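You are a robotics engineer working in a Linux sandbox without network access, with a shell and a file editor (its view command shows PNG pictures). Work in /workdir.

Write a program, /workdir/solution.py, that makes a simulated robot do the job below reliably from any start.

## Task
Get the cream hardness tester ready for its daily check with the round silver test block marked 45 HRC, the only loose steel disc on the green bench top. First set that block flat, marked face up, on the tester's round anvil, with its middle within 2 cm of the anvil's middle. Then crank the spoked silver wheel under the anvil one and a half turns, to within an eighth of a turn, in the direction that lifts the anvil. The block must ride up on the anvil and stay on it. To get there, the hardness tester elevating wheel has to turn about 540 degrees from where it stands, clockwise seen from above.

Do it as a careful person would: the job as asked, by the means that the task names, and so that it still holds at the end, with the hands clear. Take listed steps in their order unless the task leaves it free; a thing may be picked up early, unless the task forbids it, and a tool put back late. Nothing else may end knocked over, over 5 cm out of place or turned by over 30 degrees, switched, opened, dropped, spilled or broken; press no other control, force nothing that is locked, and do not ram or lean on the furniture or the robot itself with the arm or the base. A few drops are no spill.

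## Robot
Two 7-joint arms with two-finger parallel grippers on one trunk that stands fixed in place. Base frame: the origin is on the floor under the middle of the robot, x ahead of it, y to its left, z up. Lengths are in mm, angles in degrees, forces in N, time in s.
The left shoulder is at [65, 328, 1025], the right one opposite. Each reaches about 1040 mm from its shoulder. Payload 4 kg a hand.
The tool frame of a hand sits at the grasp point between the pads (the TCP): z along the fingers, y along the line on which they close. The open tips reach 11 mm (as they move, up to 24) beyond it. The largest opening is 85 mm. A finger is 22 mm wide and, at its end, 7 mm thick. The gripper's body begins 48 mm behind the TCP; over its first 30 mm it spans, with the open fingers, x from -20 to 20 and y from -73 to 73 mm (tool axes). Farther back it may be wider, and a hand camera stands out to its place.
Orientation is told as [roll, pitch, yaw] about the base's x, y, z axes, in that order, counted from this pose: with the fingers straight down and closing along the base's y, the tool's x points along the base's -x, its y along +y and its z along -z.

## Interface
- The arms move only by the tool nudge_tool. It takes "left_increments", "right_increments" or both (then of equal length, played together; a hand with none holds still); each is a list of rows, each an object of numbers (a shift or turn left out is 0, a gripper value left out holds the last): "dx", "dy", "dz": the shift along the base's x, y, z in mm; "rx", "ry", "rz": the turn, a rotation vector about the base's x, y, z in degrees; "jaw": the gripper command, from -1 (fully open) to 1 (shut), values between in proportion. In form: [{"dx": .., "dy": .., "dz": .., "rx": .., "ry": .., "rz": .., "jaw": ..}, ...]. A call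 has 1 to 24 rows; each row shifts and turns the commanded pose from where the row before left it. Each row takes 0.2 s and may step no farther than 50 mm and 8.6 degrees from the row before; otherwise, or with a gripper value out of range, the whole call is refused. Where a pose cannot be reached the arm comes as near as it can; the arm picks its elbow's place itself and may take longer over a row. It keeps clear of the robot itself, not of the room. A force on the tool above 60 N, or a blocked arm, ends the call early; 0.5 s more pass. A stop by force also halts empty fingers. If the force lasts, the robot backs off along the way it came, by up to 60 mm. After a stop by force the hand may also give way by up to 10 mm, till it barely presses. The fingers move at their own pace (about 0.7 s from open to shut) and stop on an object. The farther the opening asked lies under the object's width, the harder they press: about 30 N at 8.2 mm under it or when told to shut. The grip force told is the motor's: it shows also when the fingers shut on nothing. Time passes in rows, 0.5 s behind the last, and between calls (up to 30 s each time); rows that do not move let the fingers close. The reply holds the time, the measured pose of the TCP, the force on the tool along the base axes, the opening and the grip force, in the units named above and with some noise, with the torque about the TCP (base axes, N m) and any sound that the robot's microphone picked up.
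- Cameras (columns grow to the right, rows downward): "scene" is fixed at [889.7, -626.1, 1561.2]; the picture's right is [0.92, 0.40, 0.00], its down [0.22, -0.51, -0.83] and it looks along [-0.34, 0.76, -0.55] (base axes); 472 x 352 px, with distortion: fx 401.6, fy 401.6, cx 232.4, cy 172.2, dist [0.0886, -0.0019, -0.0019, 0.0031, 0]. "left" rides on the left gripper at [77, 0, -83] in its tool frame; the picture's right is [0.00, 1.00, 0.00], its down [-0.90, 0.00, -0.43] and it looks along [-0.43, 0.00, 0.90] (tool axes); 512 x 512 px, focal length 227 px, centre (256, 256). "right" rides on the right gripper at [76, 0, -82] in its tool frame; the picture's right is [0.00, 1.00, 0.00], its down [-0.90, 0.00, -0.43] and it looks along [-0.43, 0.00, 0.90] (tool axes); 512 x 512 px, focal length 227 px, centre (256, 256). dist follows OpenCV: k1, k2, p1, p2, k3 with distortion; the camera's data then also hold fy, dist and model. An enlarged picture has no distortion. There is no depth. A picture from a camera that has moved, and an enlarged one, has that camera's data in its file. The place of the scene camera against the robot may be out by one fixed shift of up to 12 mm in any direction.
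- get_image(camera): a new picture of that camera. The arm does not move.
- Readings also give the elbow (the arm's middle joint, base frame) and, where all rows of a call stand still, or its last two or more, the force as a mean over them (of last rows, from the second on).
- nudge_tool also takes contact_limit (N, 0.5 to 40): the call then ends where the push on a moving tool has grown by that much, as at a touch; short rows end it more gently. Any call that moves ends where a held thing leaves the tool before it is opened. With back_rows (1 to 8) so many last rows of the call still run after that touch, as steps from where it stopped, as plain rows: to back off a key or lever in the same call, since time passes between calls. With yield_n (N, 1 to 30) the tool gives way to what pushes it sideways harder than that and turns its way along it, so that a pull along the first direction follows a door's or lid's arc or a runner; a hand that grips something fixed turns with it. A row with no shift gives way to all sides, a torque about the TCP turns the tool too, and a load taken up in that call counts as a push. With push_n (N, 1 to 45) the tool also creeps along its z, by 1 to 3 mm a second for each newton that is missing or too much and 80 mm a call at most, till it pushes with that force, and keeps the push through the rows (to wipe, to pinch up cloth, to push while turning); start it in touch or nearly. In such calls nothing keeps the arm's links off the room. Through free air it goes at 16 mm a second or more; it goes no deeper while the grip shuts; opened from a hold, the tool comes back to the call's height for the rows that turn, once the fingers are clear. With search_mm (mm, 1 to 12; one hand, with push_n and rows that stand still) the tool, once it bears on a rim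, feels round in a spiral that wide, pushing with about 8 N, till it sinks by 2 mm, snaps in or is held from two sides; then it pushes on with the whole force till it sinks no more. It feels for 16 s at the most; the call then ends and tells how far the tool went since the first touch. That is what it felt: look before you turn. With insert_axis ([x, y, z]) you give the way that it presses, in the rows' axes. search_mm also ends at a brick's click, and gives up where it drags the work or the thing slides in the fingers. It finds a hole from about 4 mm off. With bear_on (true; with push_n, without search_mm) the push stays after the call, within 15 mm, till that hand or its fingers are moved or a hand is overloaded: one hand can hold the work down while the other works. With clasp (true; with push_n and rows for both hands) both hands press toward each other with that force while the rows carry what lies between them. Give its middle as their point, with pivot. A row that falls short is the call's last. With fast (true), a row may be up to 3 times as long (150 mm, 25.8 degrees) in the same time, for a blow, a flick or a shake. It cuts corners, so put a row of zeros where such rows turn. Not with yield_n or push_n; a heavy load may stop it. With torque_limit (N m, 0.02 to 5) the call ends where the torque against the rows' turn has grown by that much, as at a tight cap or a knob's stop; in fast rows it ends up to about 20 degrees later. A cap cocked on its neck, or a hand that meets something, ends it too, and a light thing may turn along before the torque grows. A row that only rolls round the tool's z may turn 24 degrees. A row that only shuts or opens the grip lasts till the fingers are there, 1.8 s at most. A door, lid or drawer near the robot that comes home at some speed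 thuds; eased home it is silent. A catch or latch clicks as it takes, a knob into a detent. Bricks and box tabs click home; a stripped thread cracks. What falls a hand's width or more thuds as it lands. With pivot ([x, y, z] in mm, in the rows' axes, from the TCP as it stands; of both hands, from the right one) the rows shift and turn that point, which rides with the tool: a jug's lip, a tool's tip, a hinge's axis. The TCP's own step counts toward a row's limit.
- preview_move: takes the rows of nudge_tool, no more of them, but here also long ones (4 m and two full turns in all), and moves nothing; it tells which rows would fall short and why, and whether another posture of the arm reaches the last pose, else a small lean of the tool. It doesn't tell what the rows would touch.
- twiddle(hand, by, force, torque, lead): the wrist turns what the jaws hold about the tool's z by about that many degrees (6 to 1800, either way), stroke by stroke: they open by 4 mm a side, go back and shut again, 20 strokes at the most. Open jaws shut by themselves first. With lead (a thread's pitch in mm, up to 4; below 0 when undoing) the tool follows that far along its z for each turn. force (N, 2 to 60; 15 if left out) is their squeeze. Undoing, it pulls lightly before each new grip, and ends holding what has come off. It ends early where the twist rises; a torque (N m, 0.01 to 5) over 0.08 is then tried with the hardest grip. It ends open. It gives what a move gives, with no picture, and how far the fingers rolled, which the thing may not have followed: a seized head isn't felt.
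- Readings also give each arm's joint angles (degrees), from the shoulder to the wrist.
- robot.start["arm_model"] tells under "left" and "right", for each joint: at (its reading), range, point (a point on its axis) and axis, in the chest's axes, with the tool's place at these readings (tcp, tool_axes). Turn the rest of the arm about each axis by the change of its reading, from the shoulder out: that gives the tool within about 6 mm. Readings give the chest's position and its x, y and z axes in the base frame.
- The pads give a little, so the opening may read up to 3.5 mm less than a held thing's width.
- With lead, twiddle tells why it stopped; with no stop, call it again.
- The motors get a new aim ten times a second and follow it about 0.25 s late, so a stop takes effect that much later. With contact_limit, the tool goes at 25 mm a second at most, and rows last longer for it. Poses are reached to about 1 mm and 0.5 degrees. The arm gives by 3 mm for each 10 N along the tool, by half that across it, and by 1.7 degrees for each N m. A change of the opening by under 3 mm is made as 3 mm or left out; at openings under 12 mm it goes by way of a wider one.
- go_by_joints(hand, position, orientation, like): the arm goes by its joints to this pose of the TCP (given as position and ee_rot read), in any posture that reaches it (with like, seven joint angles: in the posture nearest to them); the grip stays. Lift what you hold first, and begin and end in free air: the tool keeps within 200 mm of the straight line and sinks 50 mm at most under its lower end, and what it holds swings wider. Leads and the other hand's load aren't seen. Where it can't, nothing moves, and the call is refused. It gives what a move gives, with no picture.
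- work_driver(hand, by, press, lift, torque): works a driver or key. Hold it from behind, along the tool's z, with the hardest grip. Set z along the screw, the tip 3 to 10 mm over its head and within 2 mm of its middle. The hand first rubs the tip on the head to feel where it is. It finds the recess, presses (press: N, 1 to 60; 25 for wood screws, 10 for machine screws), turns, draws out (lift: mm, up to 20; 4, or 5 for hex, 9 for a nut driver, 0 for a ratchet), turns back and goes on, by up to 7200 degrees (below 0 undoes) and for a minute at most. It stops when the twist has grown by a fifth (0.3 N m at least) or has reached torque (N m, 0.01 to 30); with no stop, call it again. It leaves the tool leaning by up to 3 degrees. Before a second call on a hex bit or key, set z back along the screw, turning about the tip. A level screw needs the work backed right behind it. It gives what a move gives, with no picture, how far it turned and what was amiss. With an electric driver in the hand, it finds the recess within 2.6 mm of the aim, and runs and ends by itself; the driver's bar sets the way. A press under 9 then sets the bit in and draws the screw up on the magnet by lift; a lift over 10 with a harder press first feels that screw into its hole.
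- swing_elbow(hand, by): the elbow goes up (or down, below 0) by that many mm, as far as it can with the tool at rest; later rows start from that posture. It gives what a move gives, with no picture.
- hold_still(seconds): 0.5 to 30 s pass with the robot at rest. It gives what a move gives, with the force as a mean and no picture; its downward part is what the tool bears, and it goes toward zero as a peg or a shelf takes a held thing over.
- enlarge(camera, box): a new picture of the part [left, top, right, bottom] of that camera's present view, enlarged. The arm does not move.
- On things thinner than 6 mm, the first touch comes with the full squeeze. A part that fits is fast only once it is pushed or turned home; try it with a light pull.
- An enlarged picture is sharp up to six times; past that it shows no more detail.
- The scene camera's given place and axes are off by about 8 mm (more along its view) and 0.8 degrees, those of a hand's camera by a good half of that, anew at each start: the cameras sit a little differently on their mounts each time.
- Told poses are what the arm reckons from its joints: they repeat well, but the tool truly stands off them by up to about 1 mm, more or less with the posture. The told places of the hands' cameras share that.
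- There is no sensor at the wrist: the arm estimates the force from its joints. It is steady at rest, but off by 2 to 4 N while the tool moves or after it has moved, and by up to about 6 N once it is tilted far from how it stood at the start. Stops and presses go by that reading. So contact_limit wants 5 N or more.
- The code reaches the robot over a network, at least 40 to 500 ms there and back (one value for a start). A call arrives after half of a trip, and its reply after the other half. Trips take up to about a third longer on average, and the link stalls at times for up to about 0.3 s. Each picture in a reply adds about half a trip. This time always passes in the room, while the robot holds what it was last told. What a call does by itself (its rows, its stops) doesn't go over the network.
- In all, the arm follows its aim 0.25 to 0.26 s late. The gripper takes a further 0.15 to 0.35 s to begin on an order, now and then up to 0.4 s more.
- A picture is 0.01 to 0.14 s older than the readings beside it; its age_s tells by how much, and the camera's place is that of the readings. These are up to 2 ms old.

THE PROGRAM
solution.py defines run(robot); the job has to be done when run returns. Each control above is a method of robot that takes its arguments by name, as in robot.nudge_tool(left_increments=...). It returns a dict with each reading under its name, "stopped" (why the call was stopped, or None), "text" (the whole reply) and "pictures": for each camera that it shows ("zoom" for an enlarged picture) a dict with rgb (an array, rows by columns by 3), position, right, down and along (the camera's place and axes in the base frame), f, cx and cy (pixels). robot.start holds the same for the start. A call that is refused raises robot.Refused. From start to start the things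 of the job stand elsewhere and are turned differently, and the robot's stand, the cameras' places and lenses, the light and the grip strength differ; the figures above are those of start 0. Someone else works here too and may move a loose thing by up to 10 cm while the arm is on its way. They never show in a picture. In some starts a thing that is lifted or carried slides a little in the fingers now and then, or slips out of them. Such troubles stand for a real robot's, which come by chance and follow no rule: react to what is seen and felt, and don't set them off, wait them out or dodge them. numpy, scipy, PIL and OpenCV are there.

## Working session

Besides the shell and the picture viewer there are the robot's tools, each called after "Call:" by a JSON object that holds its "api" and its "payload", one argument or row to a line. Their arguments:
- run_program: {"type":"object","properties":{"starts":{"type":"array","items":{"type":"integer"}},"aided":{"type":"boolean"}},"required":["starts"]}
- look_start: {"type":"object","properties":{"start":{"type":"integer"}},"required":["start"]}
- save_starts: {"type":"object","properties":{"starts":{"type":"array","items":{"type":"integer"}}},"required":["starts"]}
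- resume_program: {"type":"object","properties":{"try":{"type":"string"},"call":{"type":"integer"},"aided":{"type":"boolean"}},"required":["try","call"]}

Start 0 reads:
time: 0.0
left_position: [311.2, 210.5, 1269.7]
left_ee_rot: [0.0, 0.0, -0.1]
left_ft_force: [0.0, 0.0, 0.0]
left_torque: [0.0, 0.0, 0.0]
left_finger_gap: 85.1
left_grasp_force: 0.0
left_joint angles: [110.0, -9.5, 68.6, 67.2, 9.9, 115.9, 142.8]
left_elbow: [91.0, 387.2, 1441.0]
right_position: [348.5, -141.5, 1269.8]
right_ee_rot: [0.0, 0.0, 0.0]
right_ft_force: [0.0, 0.0, 0.0]
right_torque: [0.0, 0.0, 0.0]
right_finger_gap: 85.1
right_grasp_force: 0.0
right_joint angles: [24.2, 9.1, -11.8, 54.9, 2.1, 116.2, 145.0]
right_elbow: [120.9, -307.9, 1440.0]
chest position: [0.1, -0.2, 1024.7]
chest axes: [[1.0, -0.0004, 0.0], [0.0004, 1.0, 0.0], [0.0, 0.0, 1.0]]
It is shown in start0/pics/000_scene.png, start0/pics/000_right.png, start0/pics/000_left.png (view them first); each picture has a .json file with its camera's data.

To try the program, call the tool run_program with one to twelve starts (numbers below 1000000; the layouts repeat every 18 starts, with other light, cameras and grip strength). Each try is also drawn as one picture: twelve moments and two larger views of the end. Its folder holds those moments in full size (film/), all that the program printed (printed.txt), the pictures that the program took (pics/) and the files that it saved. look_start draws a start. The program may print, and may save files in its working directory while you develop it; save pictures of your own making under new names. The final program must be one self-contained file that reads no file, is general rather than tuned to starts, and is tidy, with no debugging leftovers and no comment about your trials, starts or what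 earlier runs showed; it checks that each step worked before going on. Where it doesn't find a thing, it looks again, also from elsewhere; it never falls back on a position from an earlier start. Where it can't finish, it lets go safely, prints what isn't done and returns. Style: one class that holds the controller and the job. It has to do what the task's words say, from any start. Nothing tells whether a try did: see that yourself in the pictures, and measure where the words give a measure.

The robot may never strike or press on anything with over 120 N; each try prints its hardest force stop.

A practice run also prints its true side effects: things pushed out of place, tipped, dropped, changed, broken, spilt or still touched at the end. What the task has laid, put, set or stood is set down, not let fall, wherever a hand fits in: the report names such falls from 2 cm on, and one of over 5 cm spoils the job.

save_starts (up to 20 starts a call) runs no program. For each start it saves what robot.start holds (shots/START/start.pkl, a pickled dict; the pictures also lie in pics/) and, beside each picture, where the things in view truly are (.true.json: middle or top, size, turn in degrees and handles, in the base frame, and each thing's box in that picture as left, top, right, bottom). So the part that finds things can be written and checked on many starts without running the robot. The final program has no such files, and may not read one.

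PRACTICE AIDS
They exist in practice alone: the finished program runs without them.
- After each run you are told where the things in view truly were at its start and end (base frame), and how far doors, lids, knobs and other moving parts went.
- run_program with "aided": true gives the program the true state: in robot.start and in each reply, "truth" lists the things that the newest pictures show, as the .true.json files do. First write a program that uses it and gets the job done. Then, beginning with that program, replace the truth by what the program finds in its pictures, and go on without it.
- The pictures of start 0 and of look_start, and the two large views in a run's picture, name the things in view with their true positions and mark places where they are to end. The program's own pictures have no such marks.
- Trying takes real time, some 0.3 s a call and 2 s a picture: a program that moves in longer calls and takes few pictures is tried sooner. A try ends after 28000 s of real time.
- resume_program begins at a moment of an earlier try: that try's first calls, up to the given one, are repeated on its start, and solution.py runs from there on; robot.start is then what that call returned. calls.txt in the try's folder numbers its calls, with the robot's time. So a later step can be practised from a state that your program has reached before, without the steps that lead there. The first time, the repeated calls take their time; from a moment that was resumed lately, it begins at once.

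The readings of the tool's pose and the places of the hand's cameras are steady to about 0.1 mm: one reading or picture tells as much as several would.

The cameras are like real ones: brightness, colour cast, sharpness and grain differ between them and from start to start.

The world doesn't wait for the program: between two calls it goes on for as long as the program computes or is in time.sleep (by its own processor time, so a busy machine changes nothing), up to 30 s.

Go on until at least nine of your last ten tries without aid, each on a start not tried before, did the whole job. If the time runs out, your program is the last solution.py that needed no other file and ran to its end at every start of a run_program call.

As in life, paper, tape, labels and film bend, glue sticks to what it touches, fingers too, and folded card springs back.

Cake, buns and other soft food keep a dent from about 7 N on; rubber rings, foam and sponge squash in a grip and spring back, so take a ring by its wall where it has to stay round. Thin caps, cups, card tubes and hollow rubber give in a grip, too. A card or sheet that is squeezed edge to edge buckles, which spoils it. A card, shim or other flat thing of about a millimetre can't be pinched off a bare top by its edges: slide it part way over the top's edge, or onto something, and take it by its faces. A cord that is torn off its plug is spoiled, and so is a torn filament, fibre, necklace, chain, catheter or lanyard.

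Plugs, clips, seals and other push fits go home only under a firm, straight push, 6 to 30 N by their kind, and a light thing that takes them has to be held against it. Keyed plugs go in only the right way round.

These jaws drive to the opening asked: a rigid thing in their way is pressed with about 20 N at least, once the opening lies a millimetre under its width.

```bash
cd /workdir; ls -laR . | head -50; cat start0/pics/*.json; nproc; free -g; python3 -c "import cv2, scipy, numpy; print(cv2.__version__, scipy.__version__, numpy.__version__)"
```

```text
.:
total 16
drwxr-xr-x  4 agent agent 4096 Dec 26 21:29 .
drwxr-xr-x 22 root  root  4096 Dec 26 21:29 ..
drwxr-xr-x  2 agent agent 4096 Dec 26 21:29 pics
drwxr-xr-x  3 agent agent 4096 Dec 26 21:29 start0

./pics:
total 8
drwxr-xr-x 2 agent agent 4096 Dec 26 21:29 .
drwxr-xr-x 4 agent agent 4096 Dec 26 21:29 ..

./start0:
total 12
drwxr-xr-x 3 agent agent 4096 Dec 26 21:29 .
drwxr-xr-x 4 agent agent 4096 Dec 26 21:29 ..
drwxr-xr-x 2 agent agent 4096 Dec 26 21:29 pics

./start0/pics:
total 904
drwxr-xr-x 2 agent agent   4096 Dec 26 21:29 .
drwxr-xr-x 3 agent agent   4096 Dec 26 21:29 ..
-rw-r--r-- 1 agent agent    194 Jan  1  1970 000_left.json
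-rw-r--r-- 1 agent agent 329590 Jan  1  1970 000_left.png
-rw-r--r-- 1 agent agent    191 Jan  1  1970 000_right.json
-rw-r--r-- 1 agent agent 354375 Jan  1  1970 000_right.png
-rw-r--r-- 1 agent agent    274 Jan  1  1970 000_scene.json
-rw-r--r-- 1 agent agent 213048 Jan  1  1970 000_scene.png
{"position": [235.0, 211.4, 1353.4], "right": [0.0012, 1.0, 0.0004], "down": [0.9018, -0.0012, 0.4322], "along": [0.4322, -0.0002, -0.9018], "f": 227.4, "cx": 256.0, "cy": 256.0, "age_s": 0.032}{"position": [272.7, -140.8, 1352.2], "right": [0.001, 1.0, 0.0002], "down": [0.902, -0.001, 0.4317], "along": [0.4317, -0.0002, -0.902], "f": 227.4, "cx": 256.0, "cy": 256.0, "age_s": 0.055}{"position": [889.7, -626.1, 1561.2], "right": [0.9153, 0.4029, 0.0], "down": [0.2235, -0.5077, -0.832], "along": [-0.3352, 0.7615, -0.5548], "f": 401.6, "cx": 232.4, "cy": 172.2, "fy": 401.6, "dist": [0.0886, -0.0019, -0.0019, 0.0031, 0], "model": "radial", "age_s": 0.028}2
               total        used        free      shared  buff/cache   available
Mem:               3           0           3           0           0           3
Swap:              0           0           0
4.12.0 1.16.1 2.3.5
```

View /workdir/start0/pics/000_scene.png

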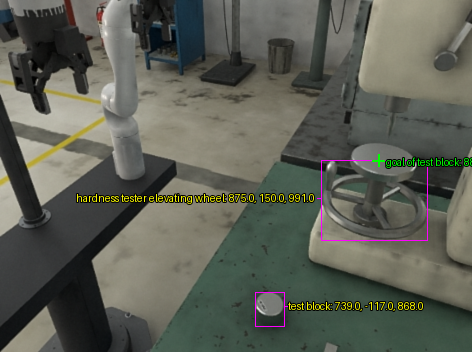

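View /workdir/start0/pics/000_right.png

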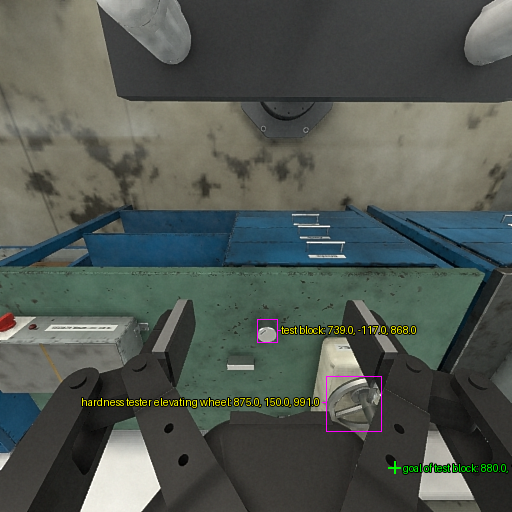

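View /workdir/start0/pics/000_left.png

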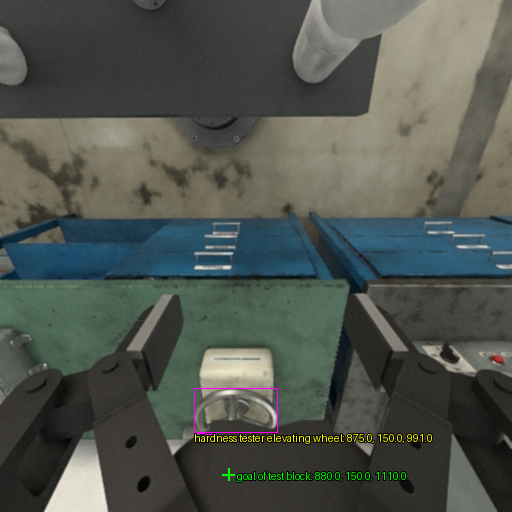

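Call:
{"api": "save_starts", "payload": {
  "starts": [0,1,2,3,4,5,6,7,8,9,10,11,12,13,14,15,16,17]
}}

```text
shots/0: start.pkl, pics/000_scene.true.json, pics/000_right.true.json, pics/000_left.true.json
shots/1: start.pkl, pics/000_scene.true.json, pics/000_right.true.json, pics/000_left.true.json
shots/2: start.pkl, pics/000_scene.true.json, pics/000_right.true.json, pics/000_left.true.json
shots/3: start.pkl, pics/000_scene.true.json, pics/000_right.true.json, pics/000_left.true.json
shots/4: start.pkl, pics/000_scene.true.json, pics/000_right.true.json, pics/000_left.true.json
shots/5: start.pkl, pics/000_scene.true.json, pics/000_right.true.json, pics/000_left.true.json
shots/6: start.pkl, pics/000_scene.true.json, pics/000_right.true.json, pics/000_left.true.json
shots/7: start.pkl, pics/000_scene.true.json, pics/000_right.true.json, pics/000_left.true.json
shots/8: start.pkl, pics/000_scene.true.json, pics/000_right.true.json, pics/000_left.true.json
shots/9: start.pkl, pics/000_scene.true.json, pics/000_right.true.json, pics/000_left.true.json
shots/10: start.pkl, pics/000_scene.true.json, pics/000_right.true.json, pics/000_left.true.json
shots/11: start.pkl, pics/000_scene.true.json, pics/000_right.true.json, pics/000_left.true.json
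shots/12: start.pkl, pics/000_scene.true.json, pics/000_right.true.json, pics/000_left.true.json
shots/13: start.pkl, pics/000_scene.true.json, pics/000_right.true.json, pics/000_left.true.json
shots/14: start.pkl, pics/000_scene.true.json, pics/000_right.true.json, pics/000_left.true.json
shots/15: start.pkl, pics/000_scene.true.json, pics/000_right.true.json, pics/000_left.true.json
shots/16: start.pkl, pics/000_scene.true.json, pics/000_right.true.json, pics/000_left.true.json
shots/17: start.pkl, pics/000_scene.true.json, pics/000_right.true.json, pics/000_left.true.json
```

```bash
cd /workdir; cat shots/0/pics/000_scene.true.json; echo; cat shots/0/pics/000_right.true.json; echo; python3 -c "
import pickle
s=pickle.load(open('shots/0/start.pkl','rb'))
for k,v in s.items():
    if k=='pictures':
        for c,p in v.items(): print(c,{a:(b if a!='rgb' else b.shape) for a,b in p.items()})
    else: print(k,':',v)
"
```

```text
{"time_s": 0.0, "things": [{"name": "test block", "centre": [739.0, -117.0, 868.0], "size": [56.0, 55.0, 36.0], "yaw": -43.0, "tilt": 0, "foot_top_z": [850.0, 886.0], "box": [255, 292, 284, 326]}, {"name": "hardness tester anvil", "top": [880.0, 150.0, 1110.0], "size": [88.0, 88.0], "yaw": -90.0}, {"name": "hardness tester elevating wheel", "centre": [875.0, 150.0, 991.0], "handles": [[782.0, 150.0, 1042.0]], "moves": "turns", "axis": [0.0, 0.0, -1.0], "pivot": [880.0, 150.0, 950.0], "now": -0.0, "shut_open": [0.0, 720.0], "box": [321, 160, 427, 240]}]}
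{"time_s": 0.0, "things": [{"name": "test block", "centre": [739.0, -117.0, 868.0], "size": [56.0, 55.0, 36.0], "yaw": -43.0, "tilt": 0, "foot_top_z": [850.0, 886.0], "box": [257, 319, 277, 342]}, {"name": "hardness tester anvil", "top": [880.0, 150.0, 1110.0], "size": [88.0, 88.0], "yaw": -90.0}, {"name": "hardness tester elevating wheel", "centre": [875.0, 150.0, 991.0], "handles": [[782.0, 150.0, 1042.0]], "moves": "turns", "axis": [0.0, 0.0, -1.0], "pivot": [880.0, 150.0, 950.0], "now": -0.0, "shut_open": [0.0, 720.0], "box": [326, 376, 381, 431]}]}
stopped : None
text : time: 0.0
left_position: [311.2, 210.5, 1269.7]
left_ee_rot: [0.0, 0.0, -0.1]
left_ft_force: [0.0, 0.0, 0.0]
left_torque: [0.0, 0.0, 0.0]
left_finger_gap: 85.1
left_grasp_force: 0.0
left_joint angles: [110.0, -9.5, 68.6, 67.2, 9.9, 115.9, 142.8]
left_elbow: [91.0, 387.2, 1441.0]
right_position: [348.5, -141.5, 1269.8]
right_ee_rot: [0.0, 0.0, 0.0]
right_ft_force: [0.0, 0.0, 0.0]
right_torque: [0.0, 0.0, 0.0]
right_finger_gap: 85.1
right_grasp_force: 0.0
right_joint angles: [24.2, 9.1, -11.8, 54.9, 2.1, 116.2, 145.0]
right_elbow: [120.9, -307.9, 1440.0]
chest position: [0.1, -0.2, 1024.7]
chest axes: [[1.0, -0.0004, 0.0], [0.0004, 1.0, 0.0], [0.0, 0.0, 1.0]]
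time : 0.0
left_position : [311.2, 210.5, 1269.7]
left_ee_rot : [0.0, 0.0, -0.1]
left_ft_force : [0.0, 0.0, 0.0]
left_torque : [0.0, 0.0, 0.0]
left_finger_gap : 85.1
left_grasp_force : 0.0
left_joint angles : [110.0, -9.5, 68.6, 67.2, 9.9, 115.9, 142.8]
left_elbow : [91.0, 387.2, 1441.0]
right_position : [348.5, -141.5, 1269.8]
right_ee_rot : [0.0, 0.0, 0.0]
right_ft_force : [0.0, 0.0, 0.0]
right_torque : [0.0, 0.0, 0.0]
right_finger_gap : 85.1
right_grasp_force : 0.0
right_joint angles : [24.2, 9.1, -11.8, 54.9, 2.1, 116.2, 145.0]
right_elbow : [120.9, -307.9, 1440.0]
chest position : [0.1, -0.2, 1024.7]
chest axes : [[1.0, -0.0004, 0.0], [0.0004, 1.0, 0.0], [0.0, 0.0, 1.0]]
scene {'position': array([ 889.7, -626.1, 1561.2]), 'right': array([0.9153, 0.4029, 0.    ]), 'down': array([ 0.2235, -0.5077, -0.832 ]), 'along': array([-0.3352,  0.7615, -0.5548]), 'f': 401.6, 'cx': 232.4, 'cy': 172.2, 'fy': 401.6, 'dist': array([ 0.0886, -0.0019, -0.0019,  0.0031,  0.    ]), 'model': 'radial', 'age_s': 0.028, 'rgb': (352, 472, 3)}
right {'position': array([ 272.7, -140.8, 1352.2]), 'right': array([1.e-03, 1.e+00, 2.e-04]), 'down': array([ 0.902 , -0.001 ,  0.4317]), 'along': array([ 4.317e-01, -2.000e-04, -9.020e-01]), 'f': 227.4, 'cx': 256.0, 'cy': 256.0, 'age_s': 0.055, 'rgb': (512, 512, 3)}
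left {'position': array([ 235. ,  211.4, 1353.4]), 'right': array([1.2e-03, 1.0e+00, 4.0e-04]), 'down': array([ 0.9018, -0.0012,  0.4322]), 'along': array([ 4.322e-01, -2.000e-04, -9.018e-01]), 'f': 227.4, 'cx': 256.0, 'cy': 256.0, 'age_s': 0.032, 'rgb': (512, 512, 3)}
arm_model : {'left': {'at': [109.98, -9.52, 68.65, 67.22, 9.86, 115.95, 142.79], 'range': [[-175.0, 175.0], [-126.0, 126.0], [-175.0, 175.0], [2.0, 145.0], [-175.0, 175.0], [-117.0, 117.0], [-175.0, 175.0]], 'point': [[60.0, 330.0, -128.4], [65.1, 328.2, 0.0], [82.9, 358.7, 207.5], [90.7, 386.7, 415.9], [235.7, 268.5, 508.1], [311.4, 210.7, 554.4], [311.2, 210.6, 387.0]], 'axis': [[0.0, 0.0, -1.0], [0.9398, -0.3417, 0.0], [0.0565, 0.1555, 0.9862], [0.6561, 0.7388, -0.1541], [0.7158, -0.5444, 0.4374], [0.6054, 0.7959, -0.0001], [-0.0002, 0.0, -1.0]], 'slides': [False, False, False, False, False, False, False], 'tcp': [311.2, 210.6, 244.9], 'tool_axes': [[-1.0, 0.0008, 0.0002], [0.0008, 1.0, 0.0], [-0.0002, 0.0, -1.0]]}, 'right': {'at': [24.22, 9.08, -11.83, 54.94, 2.07, 116.19, 144.98], 'range': [[-175.0, 175.0], [-126.0, 126.0], [-175.0, 175.0], [2.0, 145.0], [-175.0, 175.0], [-117.0, 117.0], [-175.0, 175.0]], 'point': [[60.0, -330.0, -128.4], [62.2, -334.9, 0.0], [95.1, -327.1, 207.7], [121.6, -308.3, 415.7], [271.1, -195.9, 507.8], [348.9, -141.2, 554.5], [348.7, -141.1, 387.0]], 'axis': [[0.0, 0.0, 1.0], [-0.4102, 0.912, 0.0], [-0.1439, -0.0647, -0.9875], [-0.5862, 0.8095, 0.0324], [-0.7353, -0.5148, -0.4408], [-0.5736, 0.8192, 0.0], [0.0005, 0.0004, 1.0]], 'slides': [False, False, False, False, False, False, False], 'tcp': [348.7, -141.2, 245.0], 'tool_axes': [[-1.0, 0.0004, 0.0005], [0.0004, 1.0, -0.0004], [-0.0005, -0.0004, -1.0]]}}
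```

```bash
cd /workdir; mkdir -p view; python3 -c "
from PIL import Image, ImageDraw
import numpy as np
for part in range(2):
    W=Image.new('RGB',(472*3,352*3))
    for i in range(9):
        n=part*9+i
        im=Image.open(f'shots/{n}/pics/000_scene.png').convert('RGB')
        ImageDraw.Draw(im).text((5,5),str(n),fill=(255,255,0))
        W.paste(im,((i%3)*472,(i//3)*352))
    W.save(f'view/scenes{part}.png')
"
```

```text
(no output)
```

View /workdir/view/scenes0.png

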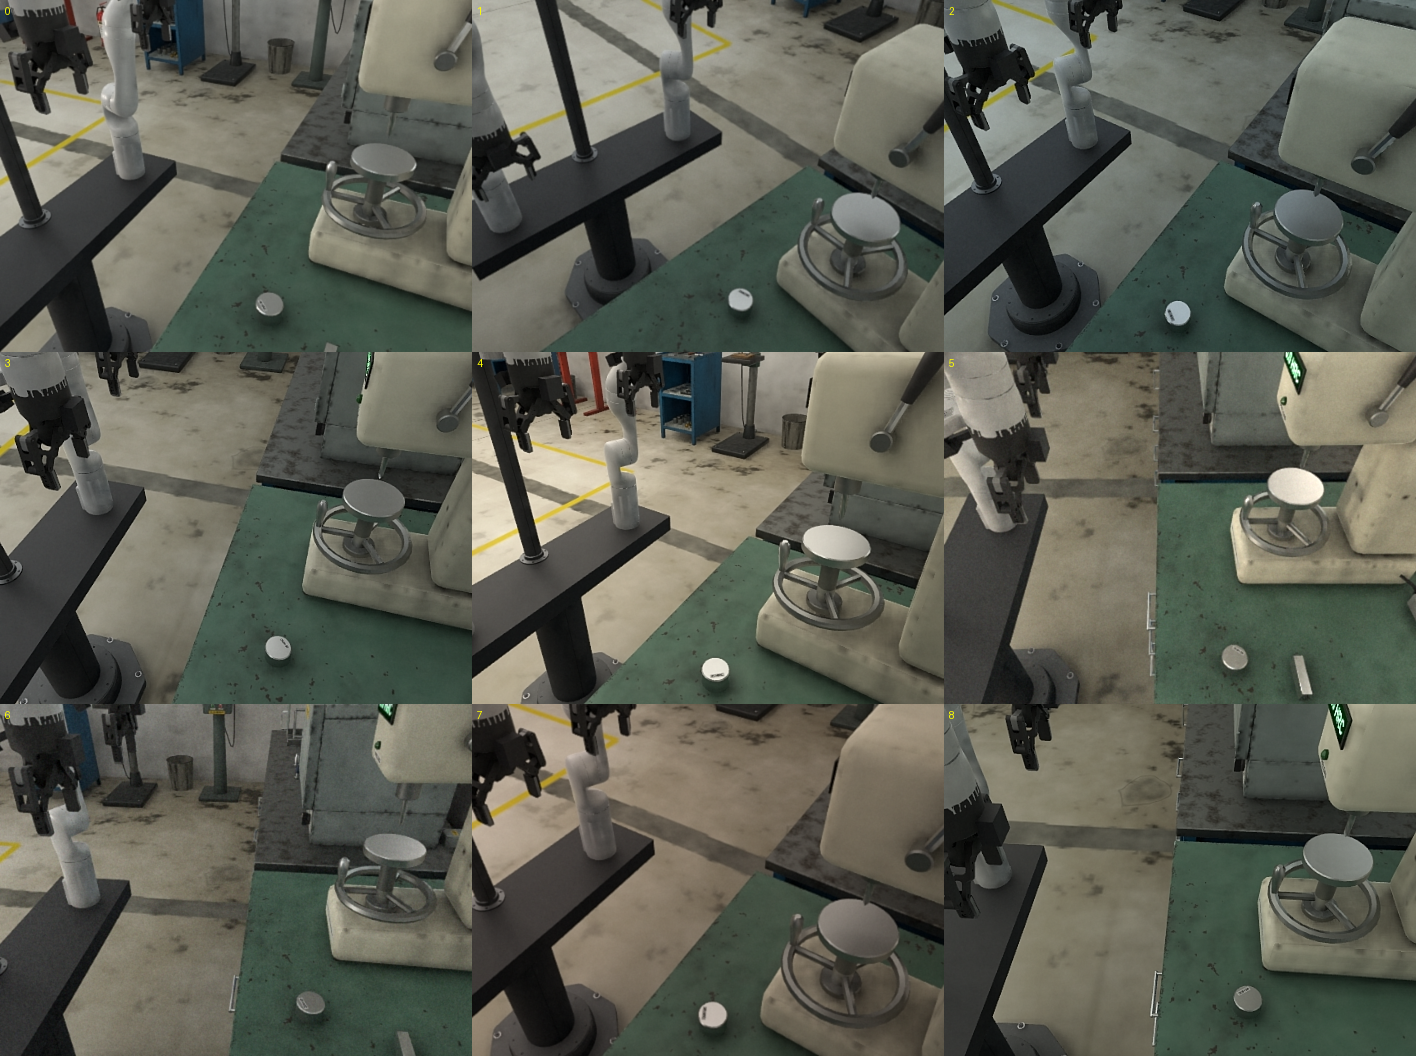

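View /workdir/view/scenes1.png

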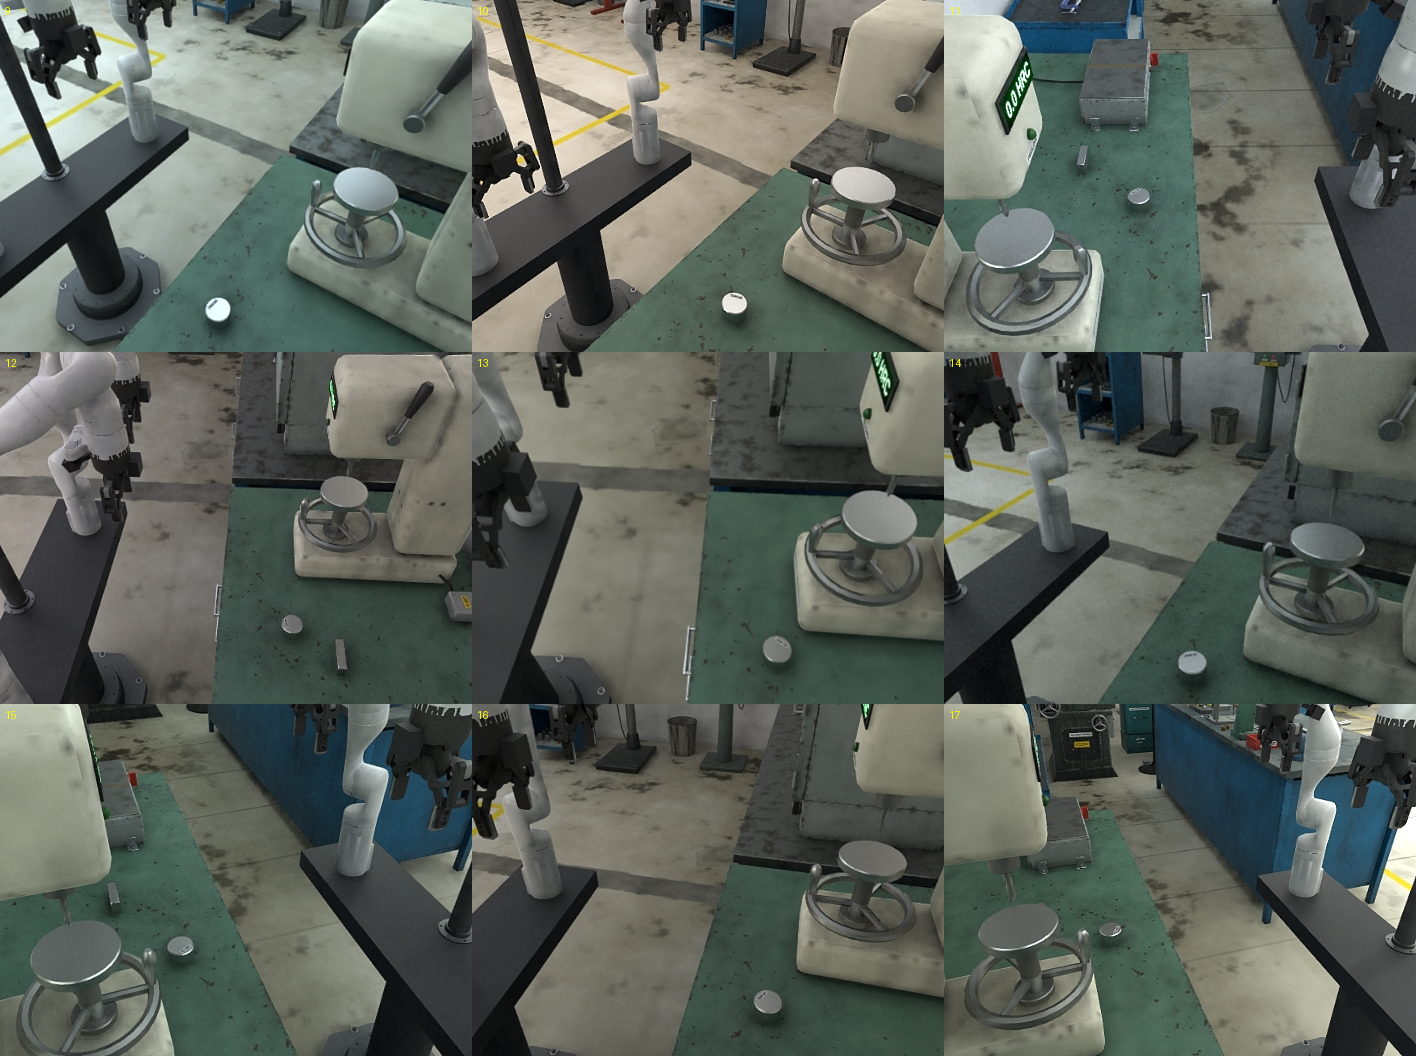

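```bash
cd /workdir; python3 -c "
import json,pickle
for n in range(18):
    T={}
    for c in ['scene','left','right']:
        for t in json.load(open(f'shots/{n}/pics/000_{c}.true.json'))['things']:
            T.setdefault(t['name'],t)
    s=pickle.load(open(f'shots/{n}/start.pkl','rb'))
    b=T.get('test block',{});a=T.get('hardness tester anvil',{});w=T.get('hardness tester elevating wheel',{})
    print(n,'blk',b.get('centre'),b.get('size'),b.get('yaw'),b.get('foot_top_z'),'anv',a.get('top'),a.get('size'),a.get('yaw'),'h',w.get('handles'),w.get('pivot'),w.get('now'), [k for k in T if k not in ('test block','hardness tester anvil','hardness tester elevating wheel')])
    print('    ',s['left_position'],s['right_position'],s['chest position'],s['pictures']['scene']['position'],s['pictures']['scene']['f'],s['pictures']['scene']['rgb'].shape, s['pictures']['left']['f'])
"
```

```text
0 blk [739.0, -117.0, 868.0] [56.0, 55.0, 36.0] -43.0 [850.0, 886.0] anv [880.0, 150.0, 1110.0] [88.0, 88.0] -90.0 h [[782.0, 150.0, 1042.0]] [880.0, 150.0, 950.0] -0.0 []
     [311.2, 210.5, 1269.7] [348.5, -141.5, 1269.8] [0.1, -0.2, 1024.7] [ 889.7 -626.1 1561.2] 401.6 (352, 472, 3) 227.4
1 blk [766.0, -53.0, 868.0] [56.0, 55.0, 36.0] -163.0 [850.0, 886.0] anv [880.0, 150.0, 1110.0] [88.0, 88.0] -90.0 h [[782.0, 150.0, 1042.0]] [880.0, 150.0, 950.0] -0.0 []
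     [308.8, 215.0, 1270.0] [373.8, -335.0, 1129.4] [0.2, -0.0, 1024.9] [1088.9 -450.9 1742.9] 424.9 (352, 472, 3) 227.4
2 blk [721.0, -104.0, 868.0] [56.0, 55.0, 36.0] -35.0 [850.0, 886.0] anv [880.0, 100.0, 1110.0] [88.0, 88.0] -90.0 h [[782.0, 100.0, 1042.0]] [880.0, 100.0, 950.0] -0.0 []
     [319.7, 198.0, 1269.7] [359.4, -111.7, 1269.8] [0.1, 0.1, 1024.8] [ 925.4 -460.7 1707.5] 414.5 (352, 472, 3) 227.4
3 blk [744.0, -118.0, 868.0] [56.0, 55.0, 36.0] 137.0 [850.0, 886.0] anv [880.0, 150.0, 1110.0] [88.0, 88.0] -90.0 h [[782.0, 150.0, 1042.0]] [880.0, 150.0, 950.0] -0.0 []
     [317.0, 202.6, 1270.4] [361.0, -106.3, 1269.7] [0.1, -0.1, 1024.9] [ 760.4 -574.7 1688.7] 415.2 (352, 472, 3) 227.4
4 blk [747.0, -170.0, 868.0] [56.0, 55.0, 36.0] 42.0 [850.0, 886.0] anv [880.0, 50.0, 1110.0] [88.0, 88.0] -90.0 h [[782.0, 50.0, 1042.0]] [880.0, 50.0, 950.0] -0.0 []
     [351.8, 134.3, 1270.2] [345.2, -150.1, 1269.7] [-0.1, -0.0, 1024.7] [1008.7 -627.9 1535.2] 401.4 (352, 472, 3) 227.4
5 blk [734.0, -201.0, 868.0] [56.0, 55.0, 36.0] 143.0 [850.0, 886.0] anv [880.0, 100.0, 1110.0] [88.0, 88.0] -90.0 h [[782.0, 100.0, 1042.0]] [880.0, 100.0, 950.0] -0.0 []
     [328.7, 183.0, 1270.0] [362.7, -101.7, 1270.3] [0.1, 0.0, 1024.8] [ 585.9 -587.1 1738.4] 402.4 (352, 472, 3) 227.4
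6 blk [761.0, -151.0, 868.0] [56.0, 55.0, 36.0] -67.0 [850.0, 886.0] anv [930.0, 100.0, 1110.0] [88.0, 88.0] -90.0 h [[832.0, 100.0, 1042.0]] [930.0, 100.0, 950.0] -0.0 []
     [323.7, 191.2, 1269.9] [339.0, -162.6, 1270.0] [0.0, 0.1, 1025.0] [ 672.7 -729.2 1531.6] 404.8 (352, 472, 3) 227.4
7 blk [699.0, -45.0, 868.0] [56.0, 55.0, 36.0] -63.0 [850.0, 886.0] anv [880.0, 100.0, 1110.0] [88.0, 88.0] -90.0 h [[782.0, 100.0, 1042.0]] [880.0, 100.0, 950.0] -0.0 []
     [348.2, 143.0, 1270.4] [362.1, -100.9, 1270.0] [-0.0, 0.2, 1024.9] [ 944.4 -468.9 1692. ] 473.4 (352, 472, 3) 227.4
8 blk [735.0, -78.0, 868.0] [56.0, 55.0, 36.0] -148.0 [850.0, 886.0] anv [880.0, 100.0, 1110.0] [88.0, 88.0] -90.0 h [[782.0, 100.0, 1042.0]] [880.0, 100.0, 950.0] -0.0 []
     [339.2, 163.0, 1270.0] [346.1, -147.5, 1270.3] [0.0, 0.2, 1024.9] [ 615.5 -535.6 1734.9] 473.4 (352, 472, 3) 227.4
9 blk [754.0, -184.0, 868.0] [56.0, 55.0, 36.0] -100.0 [850.0, 886.0] anv [930.0, 100.0, 1110.0] [88.0, 88.0] -90.0 h [[832.0, 100.0, 1042.0]] [930.0, 100.0, 950.0] -0.0 []
     [325.3, 189.8, 1270.0] [362.6, -101.5, 1269.8] [-0.0, -0.1, 1024.7] [1019.8 -527.3 1681.1] 395.6 (352, 472, 3) 227.4
10 blk [750.0, -108.0, 868.0] [56.0, 55.0, 36.0] -160.0 [850.0, 886.0] anv [880.0, 150.0, 1110.0] [88.0, 88.0] -90.0 h [[782.0, 150.0, 1042.0]] [880.0, 150.0, 950.0] -0.0 []
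     [312.8, 208.7, 1269.9] [373.7, -335.6, 1129.3] [0.0, -0.1, 1024.9] [1046.9 -605.4 1651.6] 427.1 (352, 472, 3) 227.4
11 blk [706.0, -204.0, 868.0] [56.0, 55.0, 36.0] 40.0 [850.0, 886.0] anv [880.0, 100.0, 1110.0] [88.0, 88.0] -90.0 h [[782.0, 100.0, 1042.0]] [880.0, 100.0, 950.0] -0.0 []
     [353.3, 130.2, 1269.6] [340.3, -160.5, 1270.0] [0.0, 0.1, 1024.9] [ 621.6  564.  1688.7] 438.6 (352, 472, 3) 227.4
12 blk [754.0, -124.0, 868.0] [56.0, 55.0, 36.0] -88.0 [850.0, 886.0] anv [880.0, 150.0, 1110.0] [88.0, 88.0] -90.0 h [[782.0, 150.0, 1042.0]] [880.0, 150.0, 950.0] -0.0 []
     [334.5, 172.6, 1270.2] [364.4, -93.1, 1268.8] [0.1, 0.1, 1024.6] [ 643.2 -815.7 1955.7] 473.4 (352, 472, 3) 227.4
13 blk [724.0, -103.0, 868.0] [56.0, 55.0, 36.0] 146.0 [850.0, 886.0] anv [880.0, 50.0, 1110.0] [88.0, 88.0] -90.0 h [[782.0, 50.0, 1042.0]] [880.0, 50.0, 950.0] -0.0 []
     [335.8, 171.6, 1270.1] [344.1, -154.3, 1269.8] [-0.0, 0.0, 1025.1] [ 623.8 -514.7 1742.5] 467.6 (352, 472, 3) 227.4
14 blk [695.0, -70.0, 868.0] [56.0, 55.0, 36.0] -144.0 [850.0, 886.0] anv [880.0, 100.0, 1110.0] [88.0, 88.0] -90.0 h [[782.0, 100.0, 1042.0]] [880.0, 100.0, 950.0] -0.0 []
     [317.4, 202.5, 1270.0] [353.8, -128.9, 1269.6] [-0.1, 0.1, 1024.8] [ 898.2 -611.3 1532.9] 434.8 (352, 472, 3) 227.4
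15 blk [652.0, -29.0, 868.0] [56.0, 55.0, 36.0] -150.0 [850.0, 886.0] anv [830.0, 150.0, 1110.0] [88.0, 88.0] -90.0 h [[732.0, 150.0, 1042.0]] [830.0, 150.0, 950.0] -0.0 []
     [330.4, 180.5, 1270.0] [361.6, -103.5, 1269.5] [-0.1, -0.0, 1024.8] [ 764.9  665.3 1612.2] 473.4 (352, 472, 3) 227.4
16 blk [770.0, -60.0, 868.0] [56.0, 55.0, 36.0] -123.0 [850.0, 886.0] anv [930.0, 150.0, 1110.0] [88.0, 88.0] -90.0 h [[832.0, 150.0, 1042.0]] [930.0, 150.0, 950.0] -0.0 []
     [336.3, 169.2, 1269.7] [356.0, -121.7, 1270.4] [-0.0, -0.1, 1024.6] [ 764.8 -647.1 1597.7] 442.1 (352, 472, 3) 227.4
17 blk [757.0, -128.0, 868.0] [56.0, 55.0, 36.0] -123.0 [850.0, 886.0] anv [930.0, 100.0, 1110.0] [88.0, 88.0] -90.0 h [[832.0, 100.0, 1042.0]] [930.0, 100.0, 950.0] -0.0 []
     [332.0, 176.4, 1269.8] [354.6, -126.3, 1270.4] [-0.2, -0.0, 1024.9] [ 840.4  699.2 1546.2] 414.9 (352, 472, 3) 227.4
```

```bash
cd /workdir; cat > solution.py <<'EOF'
import numpy as np, pickle
def run(robot):
    print([m for m in dir(robot) if not m.startswith('_')])
    out=[]
    r=robot.enlarge(camera='scene', box=[270,0,472,250]); out.append(r); print(r['text'])
    r=robot.enlarge(camera='scene', box=[285,115,395,215]); out.append(r); print(r['text'])
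    r=robot.enlarge(camera='scene', box=[270,250,320,300]); out.append(r); print(r['text'])
    print({k:(v if k!='rgb' else v.shape) for k,v in r['pictures']['zoom'].items()})
    r=robot.preview_move(left_increments=[{'ry':-60},{'dx':200}]); print(r['text']); print(r.keys())
    r=robot.nudge_tool(left_increments=[{'ry':-7.5}]*8); print(r['text']); print(r.keys()); out.append(r)
    r=robot.get_image(camera='left'); out.append(r); print(r['text']); print(r.keys())
    pickle.dump(out,open('out.pkl','wb'))
EOF
```

```text
(no output)
```

Call:
{"api": "run_program", "payload": {
  "starts": [12],
  "aided": true
}}

```text
start 12: the program ran to its end; ended at 3 s after 6 calls; force stops 0; side effects: none; picture: runs/002_start12/film.png
truly, at the start (base frame, mm): test block middle [754.0, -124.0, 868.0], turned -88.0 degrees; hardness tester anvil top [880.0, 150.0, 1110.0], turned -90.0 degrees; hardness tester elevating wheel middle [875.0, 150.0, 991.0], turned to -0.0 degrees (shut 0.0, open 720.0)
truly, at the end (base frame, mm): test block middle [754.0, -124.0, 868.0], turned -88.0 degrees; hardness tester anvil top [880.0, 150.0, 1110.0], turned -90.0 degrees; hardness tester elevating wheel middle [875.0, 150.0, 991.0], turned to -0.0 degrees (shut 0.0, open 720.0)
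truly, parts that move: hardness tester elevating wheel turns from 0 (shut) to 720 (open) degrees: -0 at the start, -0 to -0 on the way, -0 at the end
['Refused', 'start']
1.42 times; it has an f, cx and cy of its own
3.52 times; it has an f, cx and cy of its own
7.06 times; it has an f, cx and cy of its own
{'position': array([ 643.2, -815.7, 1955.7]), 'right': array([0.9992, 0.0408, 0.    ]), 'down': array([ 0.029 , -0.7108, -0.7028]), 'along': array([-0.0287,  0.7022, -0.7114]), 'f': 3342.4, 'cx': -202.6, 'cy': -546.4, 'age_s': 0.105, 'rgb': (351, 472, 3)}
every row is in reach
dict_keys(['stopped', 'text', 'every row is in reach', 'truth', 'pictures'])
time: 2.6
left_position: [334.0, 172.7, 1270.5]
left_ee_rot: [0.2, -60.1, -0.2]
left_ft_force: [-2.0, -1.1, -1.9]
left_torque: [-0.18, -0.61, 0.2]
left_finger_gap: 85.2
left_grasp_force: 0.1
left_joint angles: [26.5, -28.3, -27.9, 109.3, 38.6, 62.1, 116.3]
left_elbow: [-118.0, 425.8, 1393.9]
right_position: [364.4, -93.1, 1268.7]
right_ee_rot: [0.1, -0.2, 0.0]
right_ft_force: [-0.7, -0.1, 0.3]
right_torque: [-0.08, -0.11, 0.02]
right_finger_gap: 85.2
right_grasp_force: 0.0
right_joint angles: [37.3, 14.6, -0.6, 47.7, 0.1, 117.5, 142.1]
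right_elbow: [148.0, -270.1, 1431.9]
left joints allow a turn about the tool's z of: [70.0, -270.0]
chest position: [0.1, 0.1, 1024.6]
chest axes: [[1.0, 0.0, 0.0], [0.0, 1.0, 0.0], [0.0, 0.0, 1.0]]
dict_keys(['stopped', 'text', 'time', 'left_position', 'left_ee_rot', 'left_ft_force', 'left_torque', 'left_finger_gap', 'left_grasp_force', 'left_joint angles', 'left_elbow', 'right_position', 'right_ee_rot', 'right_ft_force', 'right_torque', 'right_finger_gap', 'right_grasp_force', 'right_joint angles', 'right_elbow', "left joints allow a turn about the tool's z of", 'chest position', 'chest axes', 'truth', 'pictures'])
taken
dict_keys(['stopped', 'text', 'taken', 'truth', 'pictures'])
```

```bash
cd /workdir; ls -R runs/002_start12; cat runs/002_start12/calls.txt
```

```text
runs/002_start12:
calls.txt
film
film.png
out.pkl
pics
printed.txt
solution.py

runs/002_start12/film:
00_0s.png
01_0s.png
02_0s.png
03_0s.png
04_0s.png
05_0s.png
06_3s.png
07_3s.png
08_3s.png
09_3s.png
10_3s.png
11_3s.png

runs/002_start12/pics:
000_left.json
000_left.png
000_right.json
000_right.png
000_scene.json
000_scene.png
001_zoom.json
001_zoom.png
002_zoom.json
002_zoom.png
003_zoom.json
003_zoom.png
006_left.json
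006_left.png
1 0.1 s enlarge
2 0.2 s enlarge
3 0.3 s enlarge
4 0.4 s preview_move
5 2.6 s nudge_tool
6 2.7 s get_image
```

View /workdir/runs/002_start12/film.png

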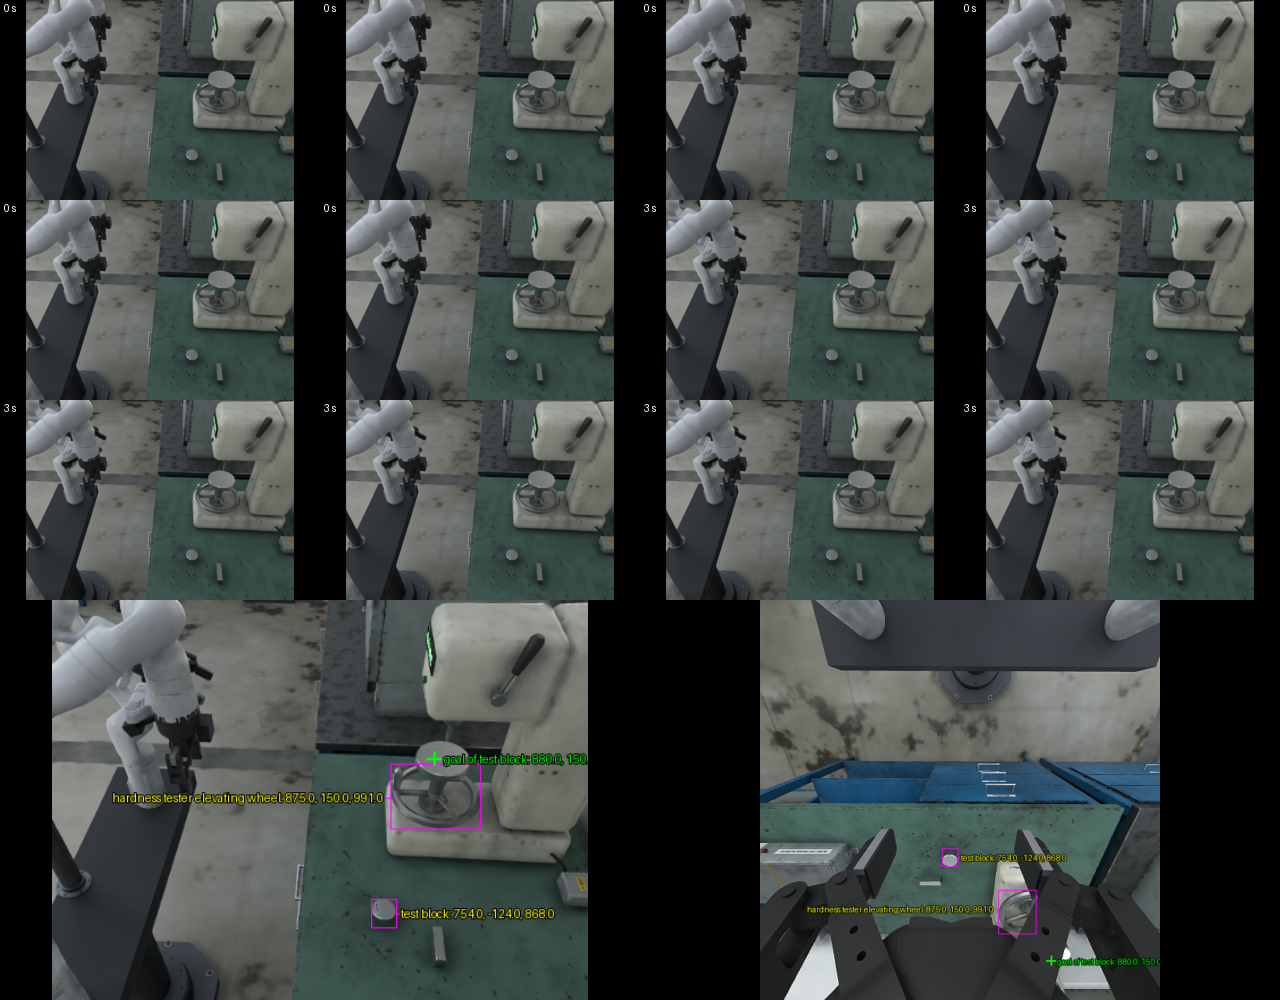

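```bash
cd /workdir; cat > mont.py <<'EOF'
import sys
from PIL import Image, ImageDraw
def mont(files,out,cols=3,scale=1.0):
    ims=[Image.open(f).convert('RGB') for f in files]
    ims=[i.resize((int(i.width*scale),int(i.height*scale)),Image.LANCZOS) for i in ims]
    w=max(i.width for i in ims);h=max(i.height for i in ims)
    rows=(len(ims)+cols-1)//cols
    W=Image.new('RGB',(w*cols,h*rows))
    for k,(i,f) in enumerate(zip(ims,files)):
        ImageDraw.Draw(i).text((3,3),'/'.join(f.split('/')[-3:]),fill=(255,255,0))
        W.paste(i,((k%cols)*w,(k//cols)*h))
    W.save(out)
if __name__=='__main__':
    mont(sys.argv[4:],sys.argv[1],int(sys.argv[2]),float(sys.argv[3]))
EOF
python3 mont.py view/m.png 2 1.4 runs/002_start12/pics/00[1236]*.png
```

```text
(no output)
```

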